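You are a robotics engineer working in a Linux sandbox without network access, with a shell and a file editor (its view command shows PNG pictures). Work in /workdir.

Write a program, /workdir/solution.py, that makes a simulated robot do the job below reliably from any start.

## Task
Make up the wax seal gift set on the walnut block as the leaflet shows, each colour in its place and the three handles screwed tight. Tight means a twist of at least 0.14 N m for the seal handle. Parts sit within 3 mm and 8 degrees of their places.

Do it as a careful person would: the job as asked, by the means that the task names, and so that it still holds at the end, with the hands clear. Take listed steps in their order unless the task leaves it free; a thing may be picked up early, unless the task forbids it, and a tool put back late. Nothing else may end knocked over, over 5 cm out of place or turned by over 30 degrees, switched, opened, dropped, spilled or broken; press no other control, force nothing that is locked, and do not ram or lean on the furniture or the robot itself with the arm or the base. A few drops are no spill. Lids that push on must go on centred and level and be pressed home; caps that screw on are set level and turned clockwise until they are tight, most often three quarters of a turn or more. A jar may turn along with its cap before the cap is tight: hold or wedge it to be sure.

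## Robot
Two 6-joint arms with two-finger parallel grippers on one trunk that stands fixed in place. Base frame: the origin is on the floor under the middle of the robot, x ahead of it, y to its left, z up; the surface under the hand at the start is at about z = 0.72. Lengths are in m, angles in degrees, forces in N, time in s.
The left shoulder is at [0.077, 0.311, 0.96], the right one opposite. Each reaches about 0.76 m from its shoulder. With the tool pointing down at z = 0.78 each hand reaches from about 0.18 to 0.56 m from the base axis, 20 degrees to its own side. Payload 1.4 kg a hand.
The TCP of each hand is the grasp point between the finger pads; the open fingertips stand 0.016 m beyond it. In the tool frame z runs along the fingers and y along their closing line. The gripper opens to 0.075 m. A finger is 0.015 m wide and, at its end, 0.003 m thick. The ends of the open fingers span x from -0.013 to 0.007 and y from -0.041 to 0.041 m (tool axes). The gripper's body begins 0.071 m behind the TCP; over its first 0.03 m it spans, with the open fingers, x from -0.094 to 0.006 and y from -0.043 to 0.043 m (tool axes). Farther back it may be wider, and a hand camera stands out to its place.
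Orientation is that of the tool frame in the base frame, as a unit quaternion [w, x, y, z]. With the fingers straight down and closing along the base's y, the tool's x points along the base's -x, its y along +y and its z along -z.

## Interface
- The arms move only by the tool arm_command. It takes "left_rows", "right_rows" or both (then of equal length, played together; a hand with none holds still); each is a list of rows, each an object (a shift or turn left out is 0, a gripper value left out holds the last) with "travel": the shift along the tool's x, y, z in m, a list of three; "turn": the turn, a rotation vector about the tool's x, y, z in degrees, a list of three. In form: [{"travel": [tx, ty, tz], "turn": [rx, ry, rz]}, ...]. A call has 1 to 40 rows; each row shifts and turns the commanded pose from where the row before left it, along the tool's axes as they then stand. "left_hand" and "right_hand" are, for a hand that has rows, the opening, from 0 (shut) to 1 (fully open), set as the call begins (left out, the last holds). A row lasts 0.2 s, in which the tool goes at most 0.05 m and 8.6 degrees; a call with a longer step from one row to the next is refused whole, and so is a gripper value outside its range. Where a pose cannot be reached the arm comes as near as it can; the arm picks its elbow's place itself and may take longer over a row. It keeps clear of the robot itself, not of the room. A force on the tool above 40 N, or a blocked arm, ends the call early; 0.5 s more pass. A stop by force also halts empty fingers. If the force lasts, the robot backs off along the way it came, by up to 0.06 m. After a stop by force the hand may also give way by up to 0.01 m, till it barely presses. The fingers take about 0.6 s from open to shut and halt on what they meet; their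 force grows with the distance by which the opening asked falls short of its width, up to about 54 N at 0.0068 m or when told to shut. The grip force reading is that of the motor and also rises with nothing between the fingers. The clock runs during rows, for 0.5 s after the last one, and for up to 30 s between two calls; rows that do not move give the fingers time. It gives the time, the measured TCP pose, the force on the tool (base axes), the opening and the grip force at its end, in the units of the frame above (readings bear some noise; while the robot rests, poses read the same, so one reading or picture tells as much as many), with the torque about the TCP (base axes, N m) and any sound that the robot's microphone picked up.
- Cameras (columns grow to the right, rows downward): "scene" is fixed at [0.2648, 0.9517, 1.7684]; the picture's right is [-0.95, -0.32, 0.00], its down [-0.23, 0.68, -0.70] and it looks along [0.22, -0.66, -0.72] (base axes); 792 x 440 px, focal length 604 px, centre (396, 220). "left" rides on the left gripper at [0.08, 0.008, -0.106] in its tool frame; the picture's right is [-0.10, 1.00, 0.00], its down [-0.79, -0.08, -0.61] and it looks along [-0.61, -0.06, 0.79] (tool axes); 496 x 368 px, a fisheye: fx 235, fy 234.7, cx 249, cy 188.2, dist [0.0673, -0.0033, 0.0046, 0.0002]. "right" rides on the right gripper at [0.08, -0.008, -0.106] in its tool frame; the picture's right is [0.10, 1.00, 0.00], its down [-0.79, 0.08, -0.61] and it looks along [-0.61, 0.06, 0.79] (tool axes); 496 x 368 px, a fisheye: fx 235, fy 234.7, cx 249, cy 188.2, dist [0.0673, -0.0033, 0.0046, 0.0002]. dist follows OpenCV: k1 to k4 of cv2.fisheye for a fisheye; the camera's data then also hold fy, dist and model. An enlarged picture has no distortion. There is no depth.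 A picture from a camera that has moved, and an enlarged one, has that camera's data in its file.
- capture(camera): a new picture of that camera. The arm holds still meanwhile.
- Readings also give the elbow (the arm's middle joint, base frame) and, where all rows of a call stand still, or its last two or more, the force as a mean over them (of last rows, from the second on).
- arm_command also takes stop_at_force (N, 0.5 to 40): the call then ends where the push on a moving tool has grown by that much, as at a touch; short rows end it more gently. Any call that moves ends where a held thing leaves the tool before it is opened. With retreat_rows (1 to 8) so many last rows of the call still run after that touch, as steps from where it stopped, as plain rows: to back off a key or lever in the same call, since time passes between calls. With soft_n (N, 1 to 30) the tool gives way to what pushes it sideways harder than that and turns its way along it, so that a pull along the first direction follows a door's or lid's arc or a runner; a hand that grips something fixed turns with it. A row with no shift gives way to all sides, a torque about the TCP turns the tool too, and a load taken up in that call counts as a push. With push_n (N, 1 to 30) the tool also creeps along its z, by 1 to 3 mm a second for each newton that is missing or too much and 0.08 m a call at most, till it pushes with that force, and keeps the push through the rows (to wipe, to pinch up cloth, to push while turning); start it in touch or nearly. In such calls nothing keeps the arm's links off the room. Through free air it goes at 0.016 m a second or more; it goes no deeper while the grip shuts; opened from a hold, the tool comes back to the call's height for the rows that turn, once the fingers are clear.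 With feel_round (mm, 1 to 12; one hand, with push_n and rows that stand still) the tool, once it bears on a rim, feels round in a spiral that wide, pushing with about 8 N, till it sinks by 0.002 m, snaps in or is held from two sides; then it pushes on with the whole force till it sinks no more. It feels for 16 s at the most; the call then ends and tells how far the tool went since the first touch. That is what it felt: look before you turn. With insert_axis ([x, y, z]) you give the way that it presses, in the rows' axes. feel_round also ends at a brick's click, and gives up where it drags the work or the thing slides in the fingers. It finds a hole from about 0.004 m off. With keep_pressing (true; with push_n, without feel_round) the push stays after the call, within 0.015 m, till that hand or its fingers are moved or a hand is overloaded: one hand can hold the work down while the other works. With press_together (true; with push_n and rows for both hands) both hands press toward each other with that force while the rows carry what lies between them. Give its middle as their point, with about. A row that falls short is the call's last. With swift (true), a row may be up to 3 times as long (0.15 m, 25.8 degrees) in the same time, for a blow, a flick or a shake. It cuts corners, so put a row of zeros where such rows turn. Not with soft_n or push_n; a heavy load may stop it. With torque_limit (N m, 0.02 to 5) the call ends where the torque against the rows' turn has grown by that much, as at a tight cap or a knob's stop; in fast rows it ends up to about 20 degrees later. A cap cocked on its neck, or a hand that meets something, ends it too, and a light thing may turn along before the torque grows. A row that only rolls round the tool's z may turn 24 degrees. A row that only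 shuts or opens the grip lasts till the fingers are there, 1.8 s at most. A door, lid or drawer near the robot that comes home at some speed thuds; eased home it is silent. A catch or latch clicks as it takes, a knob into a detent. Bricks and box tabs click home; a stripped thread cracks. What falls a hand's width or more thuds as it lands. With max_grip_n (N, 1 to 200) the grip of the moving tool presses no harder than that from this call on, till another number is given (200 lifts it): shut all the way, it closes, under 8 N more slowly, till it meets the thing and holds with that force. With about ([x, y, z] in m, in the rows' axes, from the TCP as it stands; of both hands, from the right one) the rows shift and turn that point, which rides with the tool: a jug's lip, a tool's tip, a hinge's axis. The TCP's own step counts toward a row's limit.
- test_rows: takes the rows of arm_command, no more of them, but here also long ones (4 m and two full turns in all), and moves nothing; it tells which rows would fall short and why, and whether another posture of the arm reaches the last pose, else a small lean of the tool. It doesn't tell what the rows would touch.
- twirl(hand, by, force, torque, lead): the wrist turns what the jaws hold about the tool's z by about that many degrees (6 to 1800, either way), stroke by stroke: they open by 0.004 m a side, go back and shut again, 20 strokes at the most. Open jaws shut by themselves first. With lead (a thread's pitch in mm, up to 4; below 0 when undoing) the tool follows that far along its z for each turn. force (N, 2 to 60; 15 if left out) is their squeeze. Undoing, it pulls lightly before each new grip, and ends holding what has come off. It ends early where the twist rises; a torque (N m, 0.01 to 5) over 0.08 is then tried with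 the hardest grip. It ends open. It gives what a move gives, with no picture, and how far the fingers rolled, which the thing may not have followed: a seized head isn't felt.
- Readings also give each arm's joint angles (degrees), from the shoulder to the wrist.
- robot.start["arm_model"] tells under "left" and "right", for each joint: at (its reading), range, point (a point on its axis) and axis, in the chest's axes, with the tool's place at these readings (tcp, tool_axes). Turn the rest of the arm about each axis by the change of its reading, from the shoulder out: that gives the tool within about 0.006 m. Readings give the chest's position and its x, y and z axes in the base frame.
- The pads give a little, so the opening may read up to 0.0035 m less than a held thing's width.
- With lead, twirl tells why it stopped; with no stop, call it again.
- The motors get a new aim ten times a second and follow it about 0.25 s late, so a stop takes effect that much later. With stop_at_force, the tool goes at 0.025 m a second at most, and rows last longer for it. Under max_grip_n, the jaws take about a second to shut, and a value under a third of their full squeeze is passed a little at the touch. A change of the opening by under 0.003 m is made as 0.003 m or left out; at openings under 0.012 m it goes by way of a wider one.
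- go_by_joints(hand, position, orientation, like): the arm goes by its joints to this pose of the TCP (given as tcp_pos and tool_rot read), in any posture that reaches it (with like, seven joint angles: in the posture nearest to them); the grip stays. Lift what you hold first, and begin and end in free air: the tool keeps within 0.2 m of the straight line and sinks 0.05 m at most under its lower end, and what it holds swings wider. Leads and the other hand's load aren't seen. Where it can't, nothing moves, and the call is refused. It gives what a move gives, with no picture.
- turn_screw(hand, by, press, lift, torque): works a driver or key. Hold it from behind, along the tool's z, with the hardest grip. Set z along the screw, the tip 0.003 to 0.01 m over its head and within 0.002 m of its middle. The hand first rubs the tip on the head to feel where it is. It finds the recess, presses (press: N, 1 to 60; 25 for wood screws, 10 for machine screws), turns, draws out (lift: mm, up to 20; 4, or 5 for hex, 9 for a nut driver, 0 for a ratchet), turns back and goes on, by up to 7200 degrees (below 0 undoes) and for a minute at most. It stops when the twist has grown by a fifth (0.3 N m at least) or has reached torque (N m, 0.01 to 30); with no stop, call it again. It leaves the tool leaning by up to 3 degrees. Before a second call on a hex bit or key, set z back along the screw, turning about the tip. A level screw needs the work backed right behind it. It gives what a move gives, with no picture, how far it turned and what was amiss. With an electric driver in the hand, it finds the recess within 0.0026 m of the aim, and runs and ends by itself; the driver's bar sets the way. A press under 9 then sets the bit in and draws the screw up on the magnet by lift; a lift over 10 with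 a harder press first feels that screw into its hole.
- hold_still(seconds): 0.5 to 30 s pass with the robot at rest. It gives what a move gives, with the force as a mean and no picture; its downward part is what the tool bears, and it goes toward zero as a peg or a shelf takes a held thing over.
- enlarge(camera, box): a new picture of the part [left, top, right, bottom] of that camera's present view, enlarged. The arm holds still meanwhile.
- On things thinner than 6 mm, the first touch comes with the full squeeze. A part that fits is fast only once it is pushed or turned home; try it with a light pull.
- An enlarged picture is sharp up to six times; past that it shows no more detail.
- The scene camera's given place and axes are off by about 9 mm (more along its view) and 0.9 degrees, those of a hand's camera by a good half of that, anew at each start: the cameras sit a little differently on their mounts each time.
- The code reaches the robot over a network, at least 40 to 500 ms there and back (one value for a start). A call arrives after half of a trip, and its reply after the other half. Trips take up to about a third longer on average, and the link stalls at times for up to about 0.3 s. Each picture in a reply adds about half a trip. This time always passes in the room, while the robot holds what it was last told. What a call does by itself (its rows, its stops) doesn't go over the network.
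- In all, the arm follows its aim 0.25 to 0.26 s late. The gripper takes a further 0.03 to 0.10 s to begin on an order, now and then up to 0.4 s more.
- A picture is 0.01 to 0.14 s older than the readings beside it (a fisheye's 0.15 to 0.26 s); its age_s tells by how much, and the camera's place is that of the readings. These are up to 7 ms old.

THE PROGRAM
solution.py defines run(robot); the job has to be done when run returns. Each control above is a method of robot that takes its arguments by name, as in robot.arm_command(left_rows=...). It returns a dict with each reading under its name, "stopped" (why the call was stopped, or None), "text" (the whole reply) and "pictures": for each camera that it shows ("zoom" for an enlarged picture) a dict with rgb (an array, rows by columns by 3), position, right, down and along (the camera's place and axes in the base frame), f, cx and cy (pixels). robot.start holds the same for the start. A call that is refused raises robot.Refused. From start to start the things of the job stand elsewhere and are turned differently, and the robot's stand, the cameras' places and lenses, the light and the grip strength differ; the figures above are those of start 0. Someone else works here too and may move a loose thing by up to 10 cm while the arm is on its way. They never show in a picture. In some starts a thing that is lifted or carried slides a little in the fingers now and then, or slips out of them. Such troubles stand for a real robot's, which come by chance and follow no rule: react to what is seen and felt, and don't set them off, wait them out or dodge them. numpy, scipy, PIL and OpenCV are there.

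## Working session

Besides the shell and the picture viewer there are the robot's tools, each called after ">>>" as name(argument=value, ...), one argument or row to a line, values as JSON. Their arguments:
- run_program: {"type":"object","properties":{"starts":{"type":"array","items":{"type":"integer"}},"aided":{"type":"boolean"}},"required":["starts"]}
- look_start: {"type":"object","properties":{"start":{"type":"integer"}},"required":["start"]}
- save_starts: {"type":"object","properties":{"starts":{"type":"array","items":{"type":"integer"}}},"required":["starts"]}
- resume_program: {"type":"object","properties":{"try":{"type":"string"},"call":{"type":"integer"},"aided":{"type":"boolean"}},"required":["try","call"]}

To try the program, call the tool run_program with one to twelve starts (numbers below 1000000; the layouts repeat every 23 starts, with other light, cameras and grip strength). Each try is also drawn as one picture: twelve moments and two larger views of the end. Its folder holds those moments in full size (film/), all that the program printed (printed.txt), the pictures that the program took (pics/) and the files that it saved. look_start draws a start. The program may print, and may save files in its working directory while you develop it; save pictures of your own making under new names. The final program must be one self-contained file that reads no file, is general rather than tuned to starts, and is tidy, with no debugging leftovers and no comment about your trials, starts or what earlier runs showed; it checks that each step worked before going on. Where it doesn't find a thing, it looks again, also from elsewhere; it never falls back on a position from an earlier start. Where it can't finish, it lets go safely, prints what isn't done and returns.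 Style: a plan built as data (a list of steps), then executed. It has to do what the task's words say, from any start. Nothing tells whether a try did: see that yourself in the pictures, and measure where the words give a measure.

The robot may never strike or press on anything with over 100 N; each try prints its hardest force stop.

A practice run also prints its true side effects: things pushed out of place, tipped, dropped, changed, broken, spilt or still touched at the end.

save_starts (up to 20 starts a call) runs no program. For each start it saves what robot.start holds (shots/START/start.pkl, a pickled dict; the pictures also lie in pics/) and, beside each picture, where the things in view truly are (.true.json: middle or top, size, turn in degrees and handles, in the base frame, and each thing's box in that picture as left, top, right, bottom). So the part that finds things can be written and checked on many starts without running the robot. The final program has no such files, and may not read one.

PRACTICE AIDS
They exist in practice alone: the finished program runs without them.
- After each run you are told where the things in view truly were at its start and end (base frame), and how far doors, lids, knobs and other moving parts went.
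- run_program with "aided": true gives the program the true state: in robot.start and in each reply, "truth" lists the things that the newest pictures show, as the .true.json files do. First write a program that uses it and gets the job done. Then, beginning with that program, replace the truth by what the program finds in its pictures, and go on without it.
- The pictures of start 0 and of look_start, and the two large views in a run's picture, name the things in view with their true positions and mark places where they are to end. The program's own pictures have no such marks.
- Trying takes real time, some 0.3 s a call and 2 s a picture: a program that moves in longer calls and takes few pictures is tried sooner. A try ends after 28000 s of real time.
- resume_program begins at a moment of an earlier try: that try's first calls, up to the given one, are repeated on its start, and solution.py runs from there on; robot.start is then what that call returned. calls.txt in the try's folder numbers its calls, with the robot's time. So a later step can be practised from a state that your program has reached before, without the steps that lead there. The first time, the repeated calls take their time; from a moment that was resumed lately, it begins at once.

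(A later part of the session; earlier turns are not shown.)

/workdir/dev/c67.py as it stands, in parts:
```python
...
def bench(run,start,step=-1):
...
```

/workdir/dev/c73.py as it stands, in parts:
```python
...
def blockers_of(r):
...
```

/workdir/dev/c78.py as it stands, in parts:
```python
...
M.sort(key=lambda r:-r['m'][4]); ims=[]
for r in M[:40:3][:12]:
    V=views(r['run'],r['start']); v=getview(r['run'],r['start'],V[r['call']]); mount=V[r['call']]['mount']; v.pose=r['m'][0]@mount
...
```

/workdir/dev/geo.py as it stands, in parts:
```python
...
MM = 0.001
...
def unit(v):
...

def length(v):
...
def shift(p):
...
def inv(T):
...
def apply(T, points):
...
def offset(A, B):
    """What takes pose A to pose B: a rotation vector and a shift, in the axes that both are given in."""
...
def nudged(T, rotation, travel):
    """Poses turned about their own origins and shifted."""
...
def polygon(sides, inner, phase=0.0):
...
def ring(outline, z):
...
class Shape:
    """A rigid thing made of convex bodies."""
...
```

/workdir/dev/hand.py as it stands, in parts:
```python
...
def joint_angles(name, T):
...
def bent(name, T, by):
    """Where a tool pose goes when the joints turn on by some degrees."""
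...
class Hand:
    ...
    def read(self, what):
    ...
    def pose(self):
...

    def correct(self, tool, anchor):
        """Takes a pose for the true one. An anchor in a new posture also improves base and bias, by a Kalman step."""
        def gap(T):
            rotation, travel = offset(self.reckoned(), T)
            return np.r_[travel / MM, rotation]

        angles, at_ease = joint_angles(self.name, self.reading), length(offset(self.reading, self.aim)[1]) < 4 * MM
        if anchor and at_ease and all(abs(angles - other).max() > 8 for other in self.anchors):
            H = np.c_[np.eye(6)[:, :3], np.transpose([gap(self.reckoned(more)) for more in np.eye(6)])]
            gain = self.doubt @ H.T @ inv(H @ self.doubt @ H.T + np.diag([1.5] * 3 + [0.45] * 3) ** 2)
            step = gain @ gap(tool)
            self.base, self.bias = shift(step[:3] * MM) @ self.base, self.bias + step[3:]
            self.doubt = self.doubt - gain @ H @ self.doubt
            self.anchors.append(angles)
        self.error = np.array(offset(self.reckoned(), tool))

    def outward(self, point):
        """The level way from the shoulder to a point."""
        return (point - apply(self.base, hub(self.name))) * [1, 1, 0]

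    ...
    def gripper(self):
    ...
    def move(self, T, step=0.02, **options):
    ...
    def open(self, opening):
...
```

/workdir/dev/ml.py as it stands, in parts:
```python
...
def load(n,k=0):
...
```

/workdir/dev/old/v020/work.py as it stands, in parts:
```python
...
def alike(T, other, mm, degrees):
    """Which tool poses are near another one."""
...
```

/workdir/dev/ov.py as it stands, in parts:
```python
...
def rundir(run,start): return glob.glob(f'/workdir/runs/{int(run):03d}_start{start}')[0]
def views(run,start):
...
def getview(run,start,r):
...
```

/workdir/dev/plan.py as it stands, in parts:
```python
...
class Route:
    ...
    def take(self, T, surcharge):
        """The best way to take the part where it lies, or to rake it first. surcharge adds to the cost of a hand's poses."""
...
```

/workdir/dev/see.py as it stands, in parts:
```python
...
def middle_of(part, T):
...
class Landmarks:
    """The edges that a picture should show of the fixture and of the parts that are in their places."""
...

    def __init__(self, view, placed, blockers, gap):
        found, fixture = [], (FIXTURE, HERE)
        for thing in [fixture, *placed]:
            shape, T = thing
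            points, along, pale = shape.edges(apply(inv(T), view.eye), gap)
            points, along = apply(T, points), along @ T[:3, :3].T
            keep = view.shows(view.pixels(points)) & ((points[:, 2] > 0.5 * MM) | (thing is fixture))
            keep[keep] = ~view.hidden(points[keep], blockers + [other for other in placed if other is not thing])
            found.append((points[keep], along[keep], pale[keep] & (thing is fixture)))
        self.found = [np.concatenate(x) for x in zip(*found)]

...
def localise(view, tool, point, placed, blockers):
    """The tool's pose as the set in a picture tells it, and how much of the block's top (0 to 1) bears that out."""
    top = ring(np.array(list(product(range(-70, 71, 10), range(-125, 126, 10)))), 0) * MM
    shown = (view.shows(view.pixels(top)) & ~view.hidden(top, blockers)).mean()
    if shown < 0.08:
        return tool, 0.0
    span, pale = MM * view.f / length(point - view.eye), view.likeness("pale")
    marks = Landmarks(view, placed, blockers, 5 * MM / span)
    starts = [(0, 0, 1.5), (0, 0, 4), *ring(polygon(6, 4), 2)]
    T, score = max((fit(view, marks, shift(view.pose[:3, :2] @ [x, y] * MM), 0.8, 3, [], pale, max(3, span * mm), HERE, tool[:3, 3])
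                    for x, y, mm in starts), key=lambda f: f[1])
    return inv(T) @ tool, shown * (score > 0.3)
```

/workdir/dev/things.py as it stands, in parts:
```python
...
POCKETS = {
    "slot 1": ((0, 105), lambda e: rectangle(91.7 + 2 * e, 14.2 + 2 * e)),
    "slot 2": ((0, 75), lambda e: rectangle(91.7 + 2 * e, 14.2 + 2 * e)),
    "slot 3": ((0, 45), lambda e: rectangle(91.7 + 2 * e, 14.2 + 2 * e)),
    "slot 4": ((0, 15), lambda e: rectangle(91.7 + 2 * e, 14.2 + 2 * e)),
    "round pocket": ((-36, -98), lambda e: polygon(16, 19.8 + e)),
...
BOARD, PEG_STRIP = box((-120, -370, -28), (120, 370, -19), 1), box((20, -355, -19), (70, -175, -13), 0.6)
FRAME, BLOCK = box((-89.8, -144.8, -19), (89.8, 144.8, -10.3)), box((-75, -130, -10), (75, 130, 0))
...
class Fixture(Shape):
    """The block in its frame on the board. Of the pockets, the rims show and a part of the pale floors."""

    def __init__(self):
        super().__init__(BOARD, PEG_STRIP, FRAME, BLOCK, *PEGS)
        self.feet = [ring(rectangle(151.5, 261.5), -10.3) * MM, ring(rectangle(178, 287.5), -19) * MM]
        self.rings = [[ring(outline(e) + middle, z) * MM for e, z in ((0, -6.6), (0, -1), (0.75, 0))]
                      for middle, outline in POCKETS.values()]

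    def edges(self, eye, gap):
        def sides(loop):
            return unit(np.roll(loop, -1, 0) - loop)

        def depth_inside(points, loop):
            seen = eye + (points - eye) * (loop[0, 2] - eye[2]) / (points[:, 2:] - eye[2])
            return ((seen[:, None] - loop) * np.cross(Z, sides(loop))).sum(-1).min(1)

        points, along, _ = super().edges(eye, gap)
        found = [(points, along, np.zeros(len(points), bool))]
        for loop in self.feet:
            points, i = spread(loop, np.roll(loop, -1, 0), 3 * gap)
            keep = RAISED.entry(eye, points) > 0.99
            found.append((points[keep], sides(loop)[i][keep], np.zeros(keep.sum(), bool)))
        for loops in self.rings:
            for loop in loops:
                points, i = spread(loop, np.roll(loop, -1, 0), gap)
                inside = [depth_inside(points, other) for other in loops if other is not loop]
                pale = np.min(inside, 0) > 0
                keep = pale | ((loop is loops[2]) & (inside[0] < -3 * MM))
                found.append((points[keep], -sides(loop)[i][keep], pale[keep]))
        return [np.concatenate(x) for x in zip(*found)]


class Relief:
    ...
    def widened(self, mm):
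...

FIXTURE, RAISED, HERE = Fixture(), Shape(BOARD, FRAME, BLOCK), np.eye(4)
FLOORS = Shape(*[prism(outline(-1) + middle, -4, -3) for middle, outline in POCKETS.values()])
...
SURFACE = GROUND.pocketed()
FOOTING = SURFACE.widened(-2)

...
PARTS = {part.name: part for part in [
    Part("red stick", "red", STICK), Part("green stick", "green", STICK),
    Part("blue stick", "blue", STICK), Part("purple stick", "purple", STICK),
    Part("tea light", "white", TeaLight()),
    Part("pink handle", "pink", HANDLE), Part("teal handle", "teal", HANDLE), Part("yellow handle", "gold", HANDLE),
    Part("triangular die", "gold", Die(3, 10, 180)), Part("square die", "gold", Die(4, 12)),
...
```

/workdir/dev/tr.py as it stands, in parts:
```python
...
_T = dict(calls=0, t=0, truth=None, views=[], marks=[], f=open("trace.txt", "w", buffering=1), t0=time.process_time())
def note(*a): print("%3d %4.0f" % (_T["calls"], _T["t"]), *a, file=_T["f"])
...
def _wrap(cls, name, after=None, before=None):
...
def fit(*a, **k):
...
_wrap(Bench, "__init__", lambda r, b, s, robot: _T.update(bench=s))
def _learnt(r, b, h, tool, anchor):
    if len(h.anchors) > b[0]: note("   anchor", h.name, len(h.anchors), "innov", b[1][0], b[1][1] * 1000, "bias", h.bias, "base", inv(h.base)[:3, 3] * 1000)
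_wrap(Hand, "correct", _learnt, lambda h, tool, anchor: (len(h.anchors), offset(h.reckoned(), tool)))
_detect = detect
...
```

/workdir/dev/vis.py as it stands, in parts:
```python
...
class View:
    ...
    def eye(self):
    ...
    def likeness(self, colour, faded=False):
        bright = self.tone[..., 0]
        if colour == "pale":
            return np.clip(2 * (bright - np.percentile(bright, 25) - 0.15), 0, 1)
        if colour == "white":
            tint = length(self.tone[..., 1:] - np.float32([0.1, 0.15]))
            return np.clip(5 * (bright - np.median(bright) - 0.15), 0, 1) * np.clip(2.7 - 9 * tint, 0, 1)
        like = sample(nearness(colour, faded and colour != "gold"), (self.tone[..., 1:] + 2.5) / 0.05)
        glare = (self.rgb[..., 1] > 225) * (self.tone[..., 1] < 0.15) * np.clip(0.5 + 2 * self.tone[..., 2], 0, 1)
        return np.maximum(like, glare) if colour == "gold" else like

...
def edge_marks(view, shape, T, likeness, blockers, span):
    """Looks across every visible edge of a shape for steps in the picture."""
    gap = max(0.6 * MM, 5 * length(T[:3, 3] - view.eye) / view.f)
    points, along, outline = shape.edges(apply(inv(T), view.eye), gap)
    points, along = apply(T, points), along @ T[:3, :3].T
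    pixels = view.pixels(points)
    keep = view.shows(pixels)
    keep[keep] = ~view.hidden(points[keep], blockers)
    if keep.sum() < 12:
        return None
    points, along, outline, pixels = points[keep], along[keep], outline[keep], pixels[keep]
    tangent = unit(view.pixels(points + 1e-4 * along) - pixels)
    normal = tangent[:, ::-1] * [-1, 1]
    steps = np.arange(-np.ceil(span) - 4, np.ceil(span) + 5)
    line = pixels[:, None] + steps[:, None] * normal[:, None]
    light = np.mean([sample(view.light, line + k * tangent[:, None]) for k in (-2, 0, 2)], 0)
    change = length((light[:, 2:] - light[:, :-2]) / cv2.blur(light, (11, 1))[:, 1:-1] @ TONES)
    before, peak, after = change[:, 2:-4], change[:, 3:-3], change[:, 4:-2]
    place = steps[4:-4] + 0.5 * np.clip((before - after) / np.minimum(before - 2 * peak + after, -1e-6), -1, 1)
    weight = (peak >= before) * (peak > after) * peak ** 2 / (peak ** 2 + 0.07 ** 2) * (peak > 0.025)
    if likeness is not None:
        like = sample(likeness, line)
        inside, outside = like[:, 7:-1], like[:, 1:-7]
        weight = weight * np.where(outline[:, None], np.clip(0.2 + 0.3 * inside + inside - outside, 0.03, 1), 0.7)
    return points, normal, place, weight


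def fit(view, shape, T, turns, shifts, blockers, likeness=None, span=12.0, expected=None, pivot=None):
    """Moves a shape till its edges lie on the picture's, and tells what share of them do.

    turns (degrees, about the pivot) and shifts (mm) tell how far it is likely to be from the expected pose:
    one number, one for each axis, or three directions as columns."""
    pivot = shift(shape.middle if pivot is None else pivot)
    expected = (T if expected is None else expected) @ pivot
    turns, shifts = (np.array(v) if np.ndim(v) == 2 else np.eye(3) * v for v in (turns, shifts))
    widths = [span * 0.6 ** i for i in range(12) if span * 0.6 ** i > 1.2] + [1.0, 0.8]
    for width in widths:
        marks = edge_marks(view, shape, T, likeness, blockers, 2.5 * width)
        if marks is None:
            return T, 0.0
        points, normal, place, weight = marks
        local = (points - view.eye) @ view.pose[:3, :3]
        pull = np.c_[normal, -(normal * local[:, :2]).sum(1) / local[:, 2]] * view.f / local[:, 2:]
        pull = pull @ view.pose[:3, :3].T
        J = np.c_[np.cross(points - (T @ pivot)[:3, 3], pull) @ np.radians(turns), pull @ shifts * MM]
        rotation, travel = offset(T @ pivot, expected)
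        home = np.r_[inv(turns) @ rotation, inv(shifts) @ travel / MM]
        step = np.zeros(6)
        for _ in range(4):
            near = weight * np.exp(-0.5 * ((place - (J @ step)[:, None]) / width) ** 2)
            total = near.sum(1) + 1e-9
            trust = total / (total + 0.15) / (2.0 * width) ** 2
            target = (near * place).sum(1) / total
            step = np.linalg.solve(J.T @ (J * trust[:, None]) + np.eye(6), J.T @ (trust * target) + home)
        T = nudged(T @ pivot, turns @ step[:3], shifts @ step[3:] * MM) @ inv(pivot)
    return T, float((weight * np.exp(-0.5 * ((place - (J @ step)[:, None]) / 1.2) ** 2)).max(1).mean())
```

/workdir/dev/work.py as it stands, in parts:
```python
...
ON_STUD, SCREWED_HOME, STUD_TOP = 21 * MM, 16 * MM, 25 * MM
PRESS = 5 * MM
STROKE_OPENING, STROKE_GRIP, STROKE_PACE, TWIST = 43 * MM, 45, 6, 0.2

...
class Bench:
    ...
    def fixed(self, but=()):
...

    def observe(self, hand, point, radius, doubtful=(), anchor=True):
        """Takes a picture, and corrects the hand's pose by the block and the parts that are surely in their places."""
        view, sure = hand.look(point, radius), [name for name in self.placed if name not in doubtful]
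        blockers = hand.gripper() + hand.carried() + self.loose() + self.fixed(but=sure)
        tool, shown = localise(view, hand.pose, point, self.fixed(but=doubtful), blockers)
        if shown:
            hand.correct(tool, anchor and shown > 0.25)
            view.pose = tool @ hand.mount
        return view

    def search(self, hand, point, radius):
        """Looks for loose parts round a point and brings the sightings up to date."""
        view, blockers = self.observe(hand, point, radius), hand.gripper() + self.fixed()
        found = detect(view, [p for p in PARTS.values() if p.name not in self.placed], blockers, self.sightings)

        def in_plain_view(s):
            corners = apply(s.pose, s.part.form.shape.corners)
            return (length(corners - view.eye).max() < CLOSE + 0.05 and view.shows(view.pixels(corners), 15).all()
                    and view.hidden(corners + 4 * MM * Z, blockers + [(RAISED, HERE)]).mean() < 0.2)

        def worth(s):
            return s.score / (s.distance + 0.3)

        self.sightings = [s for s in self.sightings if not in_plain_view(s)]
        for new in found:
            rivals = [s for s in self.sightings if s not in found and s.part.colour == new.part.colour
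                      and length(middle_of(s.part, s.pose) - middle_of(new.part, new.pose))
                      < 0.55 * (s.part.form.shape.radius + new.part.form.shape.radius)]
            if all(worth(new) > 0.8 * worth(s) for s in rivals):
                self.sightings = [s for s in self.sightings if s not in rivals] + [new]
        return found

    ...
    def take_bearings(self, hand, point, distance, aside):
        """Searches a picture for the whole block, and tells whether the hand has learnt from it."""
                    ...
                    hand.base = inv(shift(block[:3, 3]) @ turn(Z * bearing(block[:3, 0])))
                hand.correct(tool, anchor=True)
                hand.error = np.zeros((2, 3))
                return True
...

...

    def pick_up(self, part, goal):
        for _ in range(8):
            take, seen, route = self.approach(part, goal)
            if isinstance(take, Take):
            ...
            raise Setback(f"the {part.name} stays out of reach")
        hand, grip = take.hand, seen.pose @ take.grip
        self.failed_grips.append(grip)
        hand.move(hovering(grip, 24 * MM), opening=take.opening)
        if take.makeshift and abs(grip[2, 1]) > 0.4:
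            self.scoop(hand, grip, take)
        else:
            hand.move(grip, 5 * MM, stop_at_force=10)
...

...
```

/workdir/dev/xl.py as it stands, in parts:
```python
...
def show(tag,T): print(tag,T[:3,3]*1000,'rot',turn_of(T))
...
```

View /tmp/m.png

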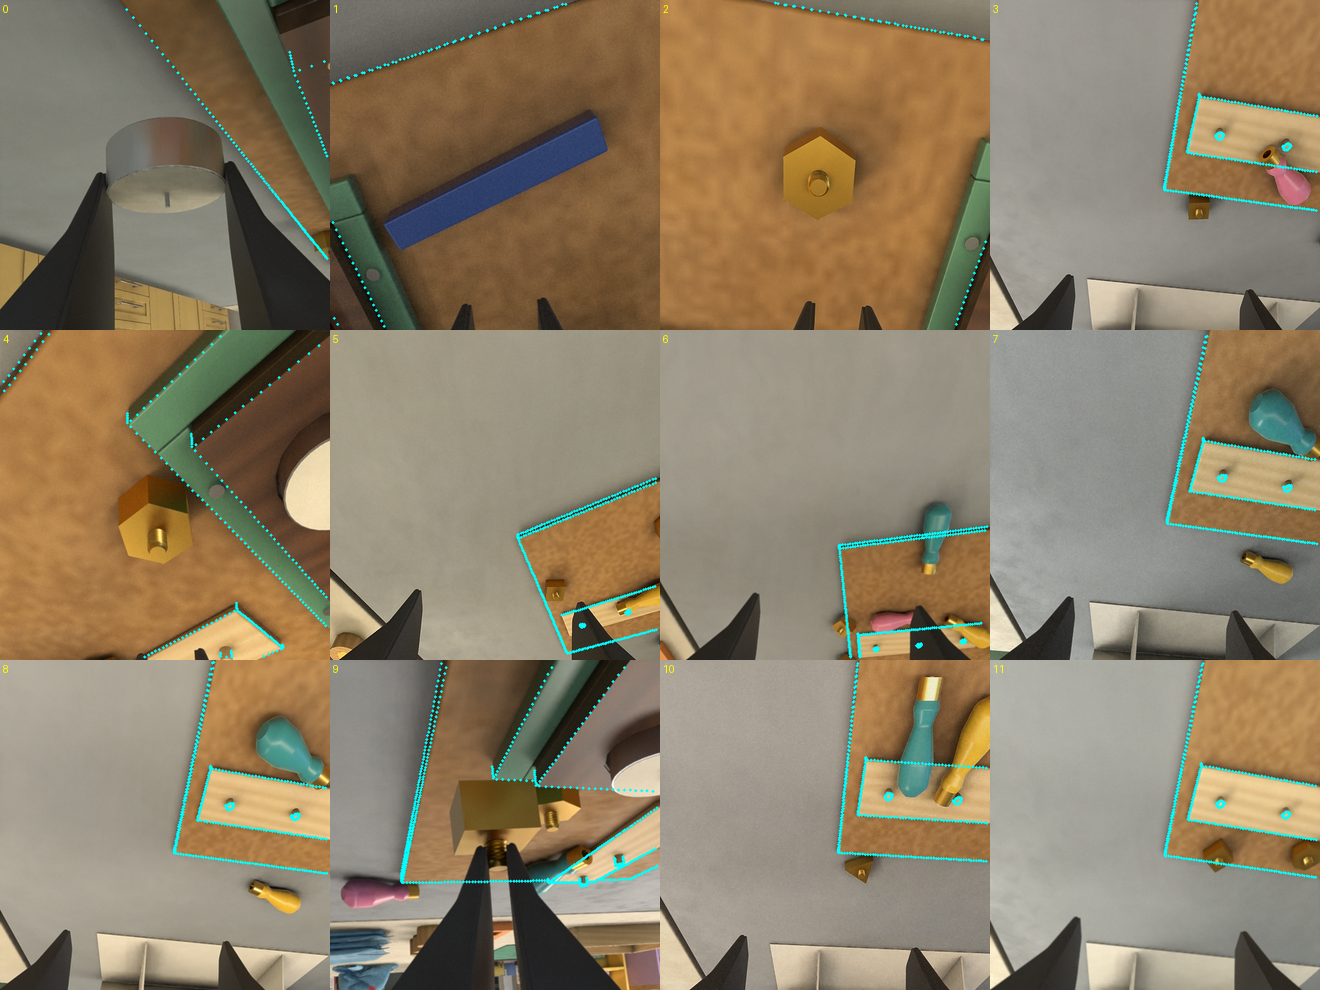

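```bash
cd /workdir/dev && export OMP_NUM_THREADS=1 && python3 - <<'E'
def sub(f,a,b):
    s=open(f).read(); assert s.count(a)==1,(f,a,s.count(a)); open(f,'w').write(s.replace(a,b))
# pictures
sub('vis.py','''        if colour == "white":
            tint''','''        if colour == "cork":
            return np.clip(3 * (self.tone[..., 1] + self.tone[..., 2] - 0.45), 0, 1)
        if colour == "white":
            tint''')
sub('vis.py','''    """Looks across every visible edge of a shape for steps in the picture."""''','''    """Looks across every visible edge of a shape for steps in the picture.

    It gives points on the edges, how their pixels go across as they move, and the places and weights of the steps."""''')
sub('vis.py','''    return points, normal, place, weight
''','''    local = (points - view.eye) @ view.pose[:3, :3]
    pull = np.c_[normal, -(normal * local[:, :2]).sum(1) / local[:, 2]] * view.f / local[:, 2:]
    return points, pull @ view.pose[:3, :3].T, place, weight


def met(place, weight):
    return (weight * np.exp(-0.5 * (place / 1.2) ** 2)).max(1)
''')
sub('vis.py','''        points, normal, place, weight = marks
        local = (points - view.eye) @ view.pose[:3, :3]
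        pull = np.c_[normal, -(normal * local[:, :2]).sum(1) / local[:, 2]] * view.f / local[:, 2:]
        pull = pull @ view.pose[:3, :3].T
''','''        points, pull, place, weight = marks
''')
sub('vis.py','''float((weight * np.exp(-0.5 * ((place - (J @ step)[:, None]) / 1.2) ** 2)).max(1).mean())''','''float(met(place - (J @ step)[:, None], weight).mean())''')
# kit
sub('things.py','''    """The block in its frame on the board. Of the pockets, the rims show and a part of the pale floors."""

    def __init__(self):''','''    """The block in its frame on the board. Of the pockets, the rims show and a part of the pale floors.

    These floors count as its outlines; without pockets, the cork board's own outline does."""

    def __init__(self, pockets):''')
sub('things.py','''                      for middle, outline in POCKETS.values()]

    def edges''','''                      for middle, outline in pockets]

    def edges''')
sub('things.py','''        points, along, _ = super().edges(eye, gap)
        found = [(points, along, np.zeros(len(points), bool))]''','''        points, along, outline = super().edges(eye, gap)
        found = [(points, along, outline & (not self.rings))]''')
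sub('things.py','''FIXTURE, RAISED, HERE = Fixture(), Shape(BOARD, FRAME, BLOCK), np.eye(4)''','''FIXTURE, BARE, RAISED, HERE = Fixture(POCKETS.values()), Fixture([]), Shape(BOARD, FRAME, BLOCK), np.eye(4)''')
sub('things.py','SURFACE.widened(-2)','SURFACE.widened(-4)')
# finding
sub('see.py','''    def __init__(self, view, placed, blockers, gap):
        found, fixture = [], (FIXTURE, HERE)''','''    def __init__(self, view, fixture, placed, blockers, gap):
        found, fixture = [], (fixture, HERE)''')
sub('see.py','''            points, along, pale = shape.edges(''','''            points, along, outline = shape.edges(''')
sub('see.py','''pale[keep] & (thing is fixture)''','''outline[keep] & (thing is fixture)''')
sub('see.py','marks = Landmarks(view, placed, blockers, 5 * MM / span)','marks = Landmarks(view, FIXTURE, placed, blockers, 5 * MM / span)')
open('see.py','a').write('''

def orient(view, tool, point, placed, blockers):
    """The tool's pose as the board's edges tell it, or None. As they leave much open, it comes with a covariance (mm, degrees)."""
    span, cork = MM * view.f / length(point - view.eye), view.likeness("cork")
    marks = Landmarks(view, BARE, placed, blockers, MM)
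    starts = [(0, 0, 2), (0, 0, 5), *ring(polygon(6, 5), 2.5), *ring(polygon(10, 11), 2.5)]
    T, score = max((fit(view, marks, shift(view.pose[:3, :2] @ [x, y] * MM), 0.7, 5, [], cork, max(3, span * mm), HERE, tool[:3, 3])
                    for x, y, mm in starts), key=lambda f: f[1] - 0.01 * length(apply(f[0], point) - point) / MM)
    if score < 0.45 or not (found := edge_marks(view, marks, T, cork, [], 2)):
        return None
    points, pull, place, weight = found
    J = np.c_[unit(pull), np.radians(np.cross(points - tool[:3, 3], unit(pull))) / MM] / 1.3
    return inv(T) @ tool, inv(J.T @ (J * met(place, weight)[:, None]) + 1e-4 * np.eye(6))
''')
s=open('hand.py').read()
a=s.index('    def correct(self'); b=s.index('    def outward(')
s=s[:a]+'''    def correct(self, tool, vagueness=0, anchor=True):
        """Takes a pose for the true one, as far as it is neither vague nor unlikely.

        An anchor in a new posture also improves base and bias, by a Kalman step."""
        def gap(A, B):
            rotation, travel = offset(A, B)
            return np.r_[travel / MM, rotation]

        reckoned, angles = self.reckoned(), joint_angles(self.name, self.reading)
        H = np.c_[np.eye(6)[:, :3], np.transpose([gap(reckoned, self.reckoned(more)) for more in np.eye(6)])]
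        expected = H @ self.doubt @ H.T + np.diag([1.5] * 3 + [0.45] * 3) ** 2
        weights, surprise = inv(expected + vagueness), gap(reckoned, tool)
        if np.any(vagueness) and surprise @ weights @ surprise > 25:
            return
        change = expected @ weights @ gap(self.pose, tool)
        tool, at_ease = nudged(self.pose, change[3:], change[:3] * MM), length(offset(self.reading, self.aim)[1]) < 4 * MM
        if anchor and at_ease and all(abs(angles - other).max() > 8 for other in self.anchors):
            gain = self.doubt @ H.T @ weights
            step = gain @ surprise
            self.base, self.bias = shift(step[:3] * MM) @ self.base, self.bias + step[3:]
            self.doubt = self.doubt - gain @ H @ self.doubt
            self.anchors.append(angles)
        self.error = np.array(offset(self.reckoned(), tool))

'''+s[b:]
open('hand.py','w').write(s)
sub('work.py','''    def observe(self, hand, point, radius, doubtful=(), anchor=True):
        """Takes a picture, and corrects the hand's pose by the block and the parts that are surely in their places."""''','''    def observe(self, hand, point, radius, doubtful=(), anchor=True, by_board=False):
        """Takes a picture, and corrects the hand's pose by the block and the parts that are surely in their places.

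        If asked to, it makes do with the board where the block does not show."""''')
sub('work.py','''            hand.correct(tool, anchor and shown > 0.25)
            view.pose = tool @ hand.mount
        return view''','''            hand.correct(tool, anchor=anchor and shown > 0.25)
        elif by_board and (found := orient(view, hand.pose, point, self.fixed(), blockers)):
            hand.correct(*found)
        view.pose = hand.pose @ hand.mount
        return view''')
sub('work.py','view, blockers = self.observe(hand, point, radius), hand.gripper()','view, blockers = self.observe(hand, point, radius, by_board=True), hand.gripper()')
sub('work.py','hand.correct(tool, anchor=True)','hand.correct(tool)')
sub('work.py','''        hand, grip = take.hand, seen.pose @ take.grip
        self.failed_grips.append(grip)
''','''        hand, grip = take.hand, seen.pose @ take.grip
        misses = sum(length(other[:3, 3] - grip[:3, 3]) < 0.03 for other in self.failed_grips)
        sight = unit(middle_of(part, seen.pose) - (hand.pose @ hand.mount)[:3, 3])
        grip = shift(sight * FARTHER[misses % len(FARTHER)] * MM) @ grip
        self.failed_grips.append(grip)
''')
sub('work.py','''    def pick_up(self, part, goal):
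''','''    def pick_up(self, part, goal):
        """Takes a part. Where grips keep missing, it tries farther and nearer, which the camera is least sure of."""
''')
sub('work.py','''PRESS = 5 * MM
''','''PRESS, FARTHER = 5 * MM, (0, 0, 4, 0, -3, 8)
''')
# tracing
sub('tr.py','''def _learnt(r, b, h, tool, anchor):''','''_orient = orient
def orient(view, tool, *a):
    _T["q"] = 0; r = _orient(view, tool, *a); _T["oriented"] = r and (_T["q"], tool); return r
def _observed(v, b, s, h, *a, **k):
    v.rec["pose"] = v.pose
    if _T.get("oriented"): note("   board q%.2f" % _T["oriented"][0], offset(_T["oriented"][1], h.pose)[0], offset(_T["oriented"][1], h.pose)[1] * 1000)
    _T["oriented"] = None
_wrap(Bench, "observe", _observed)
def _learnt(r, b, h, tool, *a, **k):''')
sub('tr.py','lambda h, tool, anchor: (len','lambda h, tool, *a, **k: (len')
E
cat > c76.py <<'E'
"""replay with the program's own board orientation"""
from c73 import *
from c67 import bench
import multiprocessing as mp
def job(a):
    run,start=a; V=views(run,start); b=bench(run,start,1); H={h.name:h for h in b.hands}; out=[]; first=pickle.load(open(rundir(run,start)+'/log.pkl','rb'))['marks'][1]['call']
    for c,r in V.items():
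        if c<=first or 'point' not in r: continue
        h=H[r['hand']]; rd=r['reading']; h.reply={h.name+'_tcp_pos':rd[:3,3],h.name+'_tool_rot':np.roll(Rotation.from_matrix(rd[:3,:3]).as_quat(),1),h.name+'_width':r['width']}; h.aim=h.reading; h.error=np.zeros((2,3))
        old,bl=blockers_of(r); before=h.reckoned(); m=None; v=None
        if r['shown']:
            h.correct(old,anchor=r['shown']>.25 and not any('handle' in n and n in r['placed'] for n,_,_ in r['items'])); assert alike(h.pose,old,.01,.01)
        elif not r['load']:
            v=getview(run,start,r); v.pose=before@h.mount; move=before@inv(old); bl=[(s,move@T) for s,T in bl[:3+9*(c>70)]]
            m=orient(v,before,r['point'],[(PARTS[k].form.shape,P) for k,P in r['placed'].items()],bl)
            if m: h.correct(*m); m=(m[0],1,0,0,100*alike(h.pose,before,.001,.001)+length(offset(h.pose,before)[1])*1e3)
        out.append(dict(run=run,start=start,call=c,shown=r['shown'],m=m,before=before,tool=h.pose,old=old,oldbefore=r['base']@bent(h.name,rd,r['bias']),parts=SIZE.get((run,start,c),[])))
    return out
SIZE={}
for p in pickle.load(open('c74.pkl','rb')): SIZE.setdefault((p['run'],p['start'],p['call']),[]).append(p)
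if __name__=='__main__':
    jobs=[(int(d.split('/')[-1][:3]),int(d.split('start')[1])) for k in ('030','031','033') for d in glob.glob('/workdir/runs/%s_*'%k)]
    with mp.Pool(2) as p: R=sum(p.map(job,jobs,1),[])
    pickle.dump(R,open('c76.pkl','wb')); print(len(R))
E
time python3 c76.py; python3 c77.py; sed -i 's/M\[:40:3\]/M/' c78.py; python3 c78.py
```

```text
3396
board views 702 of 1027 score pct [1. 1. 1. 1.] chi [2.01 2.84 3.92 4.72 7.32 9.05]
innovation at block oldbefore  2.1 ±1.2 ( 4.4, 10.2)
innovation at block before  2.6 ±1.2 ( 4.9, 11.0)
stick  old    n201 ground minus size depth  0.5 ±2.5 ( 5.5, 11.9) lateral  3.4 ±1.7 ( 6.5, 10.6)
stick  before n201 ground minus size depth  0.8 ±2.2 ( 5.7, 12.7) lateral  2.3 ±1.5 ( 4.8,  9.3)
stick  tool   n201 ground minus size depth  1.1 ±1.6 ( 4.0, 12.1) lateral  0.9 ±0.5 ( 3.8,  9.3)
light  old    n 41 ground minus size depth  2.0 ±1.5 ( 3.8,  5.0) lateral  3.1 ±1.8 ( 6.9,  8.0)
light  before n 41 ground minus size depth  2.2 ±1.6 ( 4.2,  5.7) lateral  2.2 ±1.5 ( 4.7,  6.1)
light  tool   n 41 ground minus size depth  1.8 ±0.9 ( 4.1,  5.9) lateral  0.8 ±0.3 ( 4.1,  6.1)
die    old    n105 ground minus size depth  0.3 ±2.4 ( 9.0, 17.2) lateral  4.8 ±3.1 (12.4, 16.2)
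die    before n105 ground minus size depth  1.2 ±1.9 ( 5.4, 15.1) lateral  2.2 ±1.4 ( 5.6, 10.7)
die    tool   n105 ground minus size depth  1.6 ±1.6 ( 3.8, 11.9) lateral  0.9 ±0.3 ( 2.6,  5.2)
handle old    n206 ground minus size depth -1.6 ±1.9 ( 6.2, 15.6) lateral  4.8 ±2.4 ( 9.8, 12.8)
handle before n206 ground minus size depth -1.1 ±2.1 ( 5.8, 18.2) lateral  3.0 ±1.5 ( 5.4,  7.0)
handle tool   n206 ground minus size depth -0.3 ±1.5 ( 4.8, 14.1) lateral  0.9 ±0.6 ( 3.3,  6.3)
33 15 57 q1.00 n0 chi9 [-0.2 -0.9 -0.4] [ 8.8  2.5 -1.4]
31 79 53 q1.00 n0 chi8 [ 0.1 -0.7 -0.3] [ 7.9 -0.  -2.7]
30 10 57 q1.00 n0 chi8 [ 0.3 -0.3  0. ] [5.1 6.6 4.2]
33 38 52 q1.00 n0 chi8 [-0.1 -0.9 -0.4] [ 7.   3.2 -1.3]
31 73 58 q1.00 n0 chi7 [ 0.9 -0.3 -0.1] [7.6 1.5 5.1]
31 79 57 q1.00 n0 chi7 [ 0.2 -0.4 -0. ] [3.7 7.3 3.9]
31 71 49 q1.00 n0 chi7 [-0.8 -0.4 -0.2] [-7.2 -1.8  6.8]
31 75 59 q1.00 n0 chi7 [ 0.4 -0.2  0.1] [7.4 4.1 1.3]
30 10 54 q1.00 n0 chi7 [ 0.  -0.7 -0.2] [ 6.5  0.7 -3.1]
30 34 58 q1.00 n0 chi7 [ 0.1 -0.   0.1] [2.4 6.3 5.5]
33 38 55 q1.00 n0 chi7 [ 0.3 -0.5 -0. ] [1.9 7.4 4.2]
33 15 60 q1.00 n0 chi7 [ 0.1 -0.6  0. ] [2.8 7.4 3.8]
real	0m40.230s
user	1m17.178s
sys	0m0.745s
```

View /tmp/m.png

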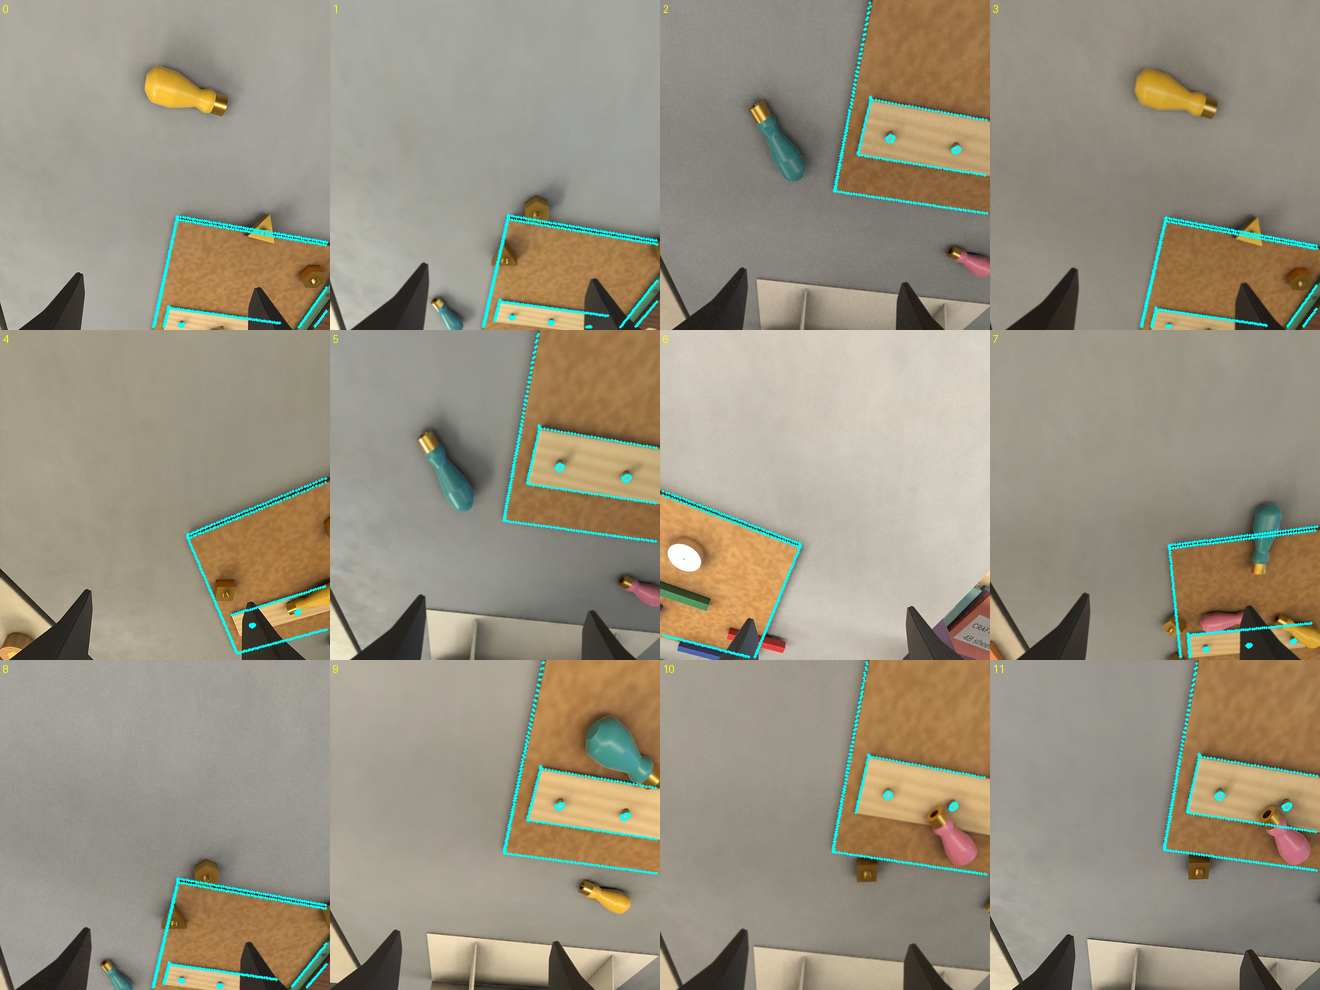

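```bash
cd /workdir/dev; ls; wc -l geo.py vis.py things.py hand.py see.py plan.py work.py job.py; cat build.py; ls ../runs | tail -20
```

```text
am.py
build.py
c14.py
c15.py
c17.py
c19.py
c20.py
c21.py
c22.py
c23.py
c24.py
c25.py
c26.py
c27.py
c28.py
c28_old.py
c29.py
c30.py
c31.py
c32.py
c33.py
c34.py
c35.py
c36.py
c37.py
c38.py
c39.py
c40.py
c41.py
c42.py
c43.py
c44.py
c45.py
c46.py
c47.py
c48.py
c49.py
c50.py
c51.py
c52.py
c53.py
c54.py
c55.py
c56.py
c57.py
c58.py
c59.py
c60.py
c61.py
c62.py
c63.py
c64.py
c65.py
c66.py
c67.py
c68.py
c69.py
c70.py
c71.py
c72.py
c73.py
c74.pkl
c74.py
c75.py
c76.pkl
c76.py
c77.py
c78.py
c79.py
dbg.py
e10.py
e11.py
e12.py
e5.py
e7.py
e8.py
err018.pkl
geo.py
hand.py
job.py
lib.py
loceval.py
mk.sh
ml.py
mo.py
mont.py
old
ov.py
plan.py
poses018.pkl
poses018b.pkl
rec.py
see.py
sm.sh
sv.py
things.py
tr.py
vis.py
work.py
x1.py
xl.py
  210 geo.py
  150 vis.py
  204 things.py
  281 hand.py
  256 see.py
  218 plan.py
  514 work.py
   51 job.py
 1884 total
"""build.py [final | steps=0,1,5 | resume=RUN,START,STEP]"""
import sys,glob,pickle,base64
A=dict(a.split('=') if '=' in a else (a,1) for a in sys.argv[1:])
s=''.join(open(f'/workdir/dev/{f}.py').read() for f in 'geo vis things hand see plan work job'.split())
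if 'final' not in A:
    R=''
    if 'resume' in A:
        run,start,step=map(int,A['resume'].split(',')); d=glob.glob(f'/workdir/runs/{run:03d}_start{start}')[0]
        m=[m for m in pickle.load(open(d+'/log.pkl','rb'))['marks'] if m['step']==step][0]; R=base64.b64encode(pickle.dumps(m)).decode(); print(d.split('/')[-1],'call',m['call'])
    s+='\nLIMIT=%s'%A.get('limit',4)+'\nRESUME=%r\nSTEPS=%r\n'%(R,[int(x) for x in A['steps'].split(',')] if 'steps' in A else None)+open('/workdir/dev/tr.py').read()
if 'exp' in A: s+=open('/workdir/dev/%s.py'%A['exp']).read()
open('/workdir/solution.py','w').write(s); compile(s,'s','exec')
031_start74
031_start75
031_start76
031_start77
031_start79
031_start80
032_start12
032_start13
032_start14
032_start15
032_start16
032_start17
032_start18
032_start19
032_start20
032_start21
033_start15
033_start18
033_start38
033_start41
```

```bash
cd /workdir/dev; cat job.py
```

```text
# ---------------------------------------------------------------- the job

Step = namedtuple("Step", "aim action arguments", defaults=[()])

STICKS = {"red stick": "slot 1", "green stick": "slot 2", "blue stick": "slot 3", "purple stick": "slot 4"}
LIGHT = {"tea light": "round pocket"}
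DIES = {f"{shape} die": f"{shape} pocket" for shape in ("square", "hexagonal", "triangular")}
SEALS = {"teal handle": "square die", "pink handle": "hexagonal die", "yellow handle": "triangular die"}

PLAN = [
    Step("the block found", Bench.find_block),
    Step("the table looked over", Bench.survey),
    *[Step(f"the {name} in {slot}", Bench.lay, (name, slot)) for name, slot in STICKS.items()],
    Step("the sticks checked", Bench.check, (*STICKS,)),
    *[Step(f"the {name} in the {pocket}", Bench.lay, (name, pocket)) for name, pocket in {**LIGHT, **DIES}.items()],
    Step("the tea light and the dies checked", Bench.check, (*LIGHT, *DIES)),
    Step("the handles within easy reach", Bench.gather),
    *[Step(f"the {name} tight on the {die}", Bench.screw_on, (name, die)) for name, die in SEALS.items()],
    Step("the whole set checked", Bench.check, (*PARTS,)),
]
TRIES = 12


def attempt(bench, step):
    try:
        step.action(bench, *step.arguments)
        return True
    except Exception as trouble:
        print(f"Setback on the way to {step.aim}: {trouble}")
        with suppress(Exception):
            bench.recover()
        return False


def run(robot):
    """Always does the first step that is still open; a part that comes loose opens its steps again."""
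    bench, done, tries = Bench(robot), set(), dict.fromkeys(PLAN, TRIES)
    while step := next((s for s in (PLAN if PLAN[0] in done else PLAN[:1]) if s not in done and tries[s]), None):
        tries[step] -= 1
        worked = attempt(bench, step)
        done = {s for s in done if bench.upset.isdisjoint(s.arguments)} | ({step} if worked else set())
        bench.upset.clear()
    for hand in bench.hands:
        with suppress(Setback, robot.Refused):
            if hand.anchors:
                bench.park(hand)
    for step in PLAN:
        if step not in done:
            print(f"Not done: {step.aim}")
```

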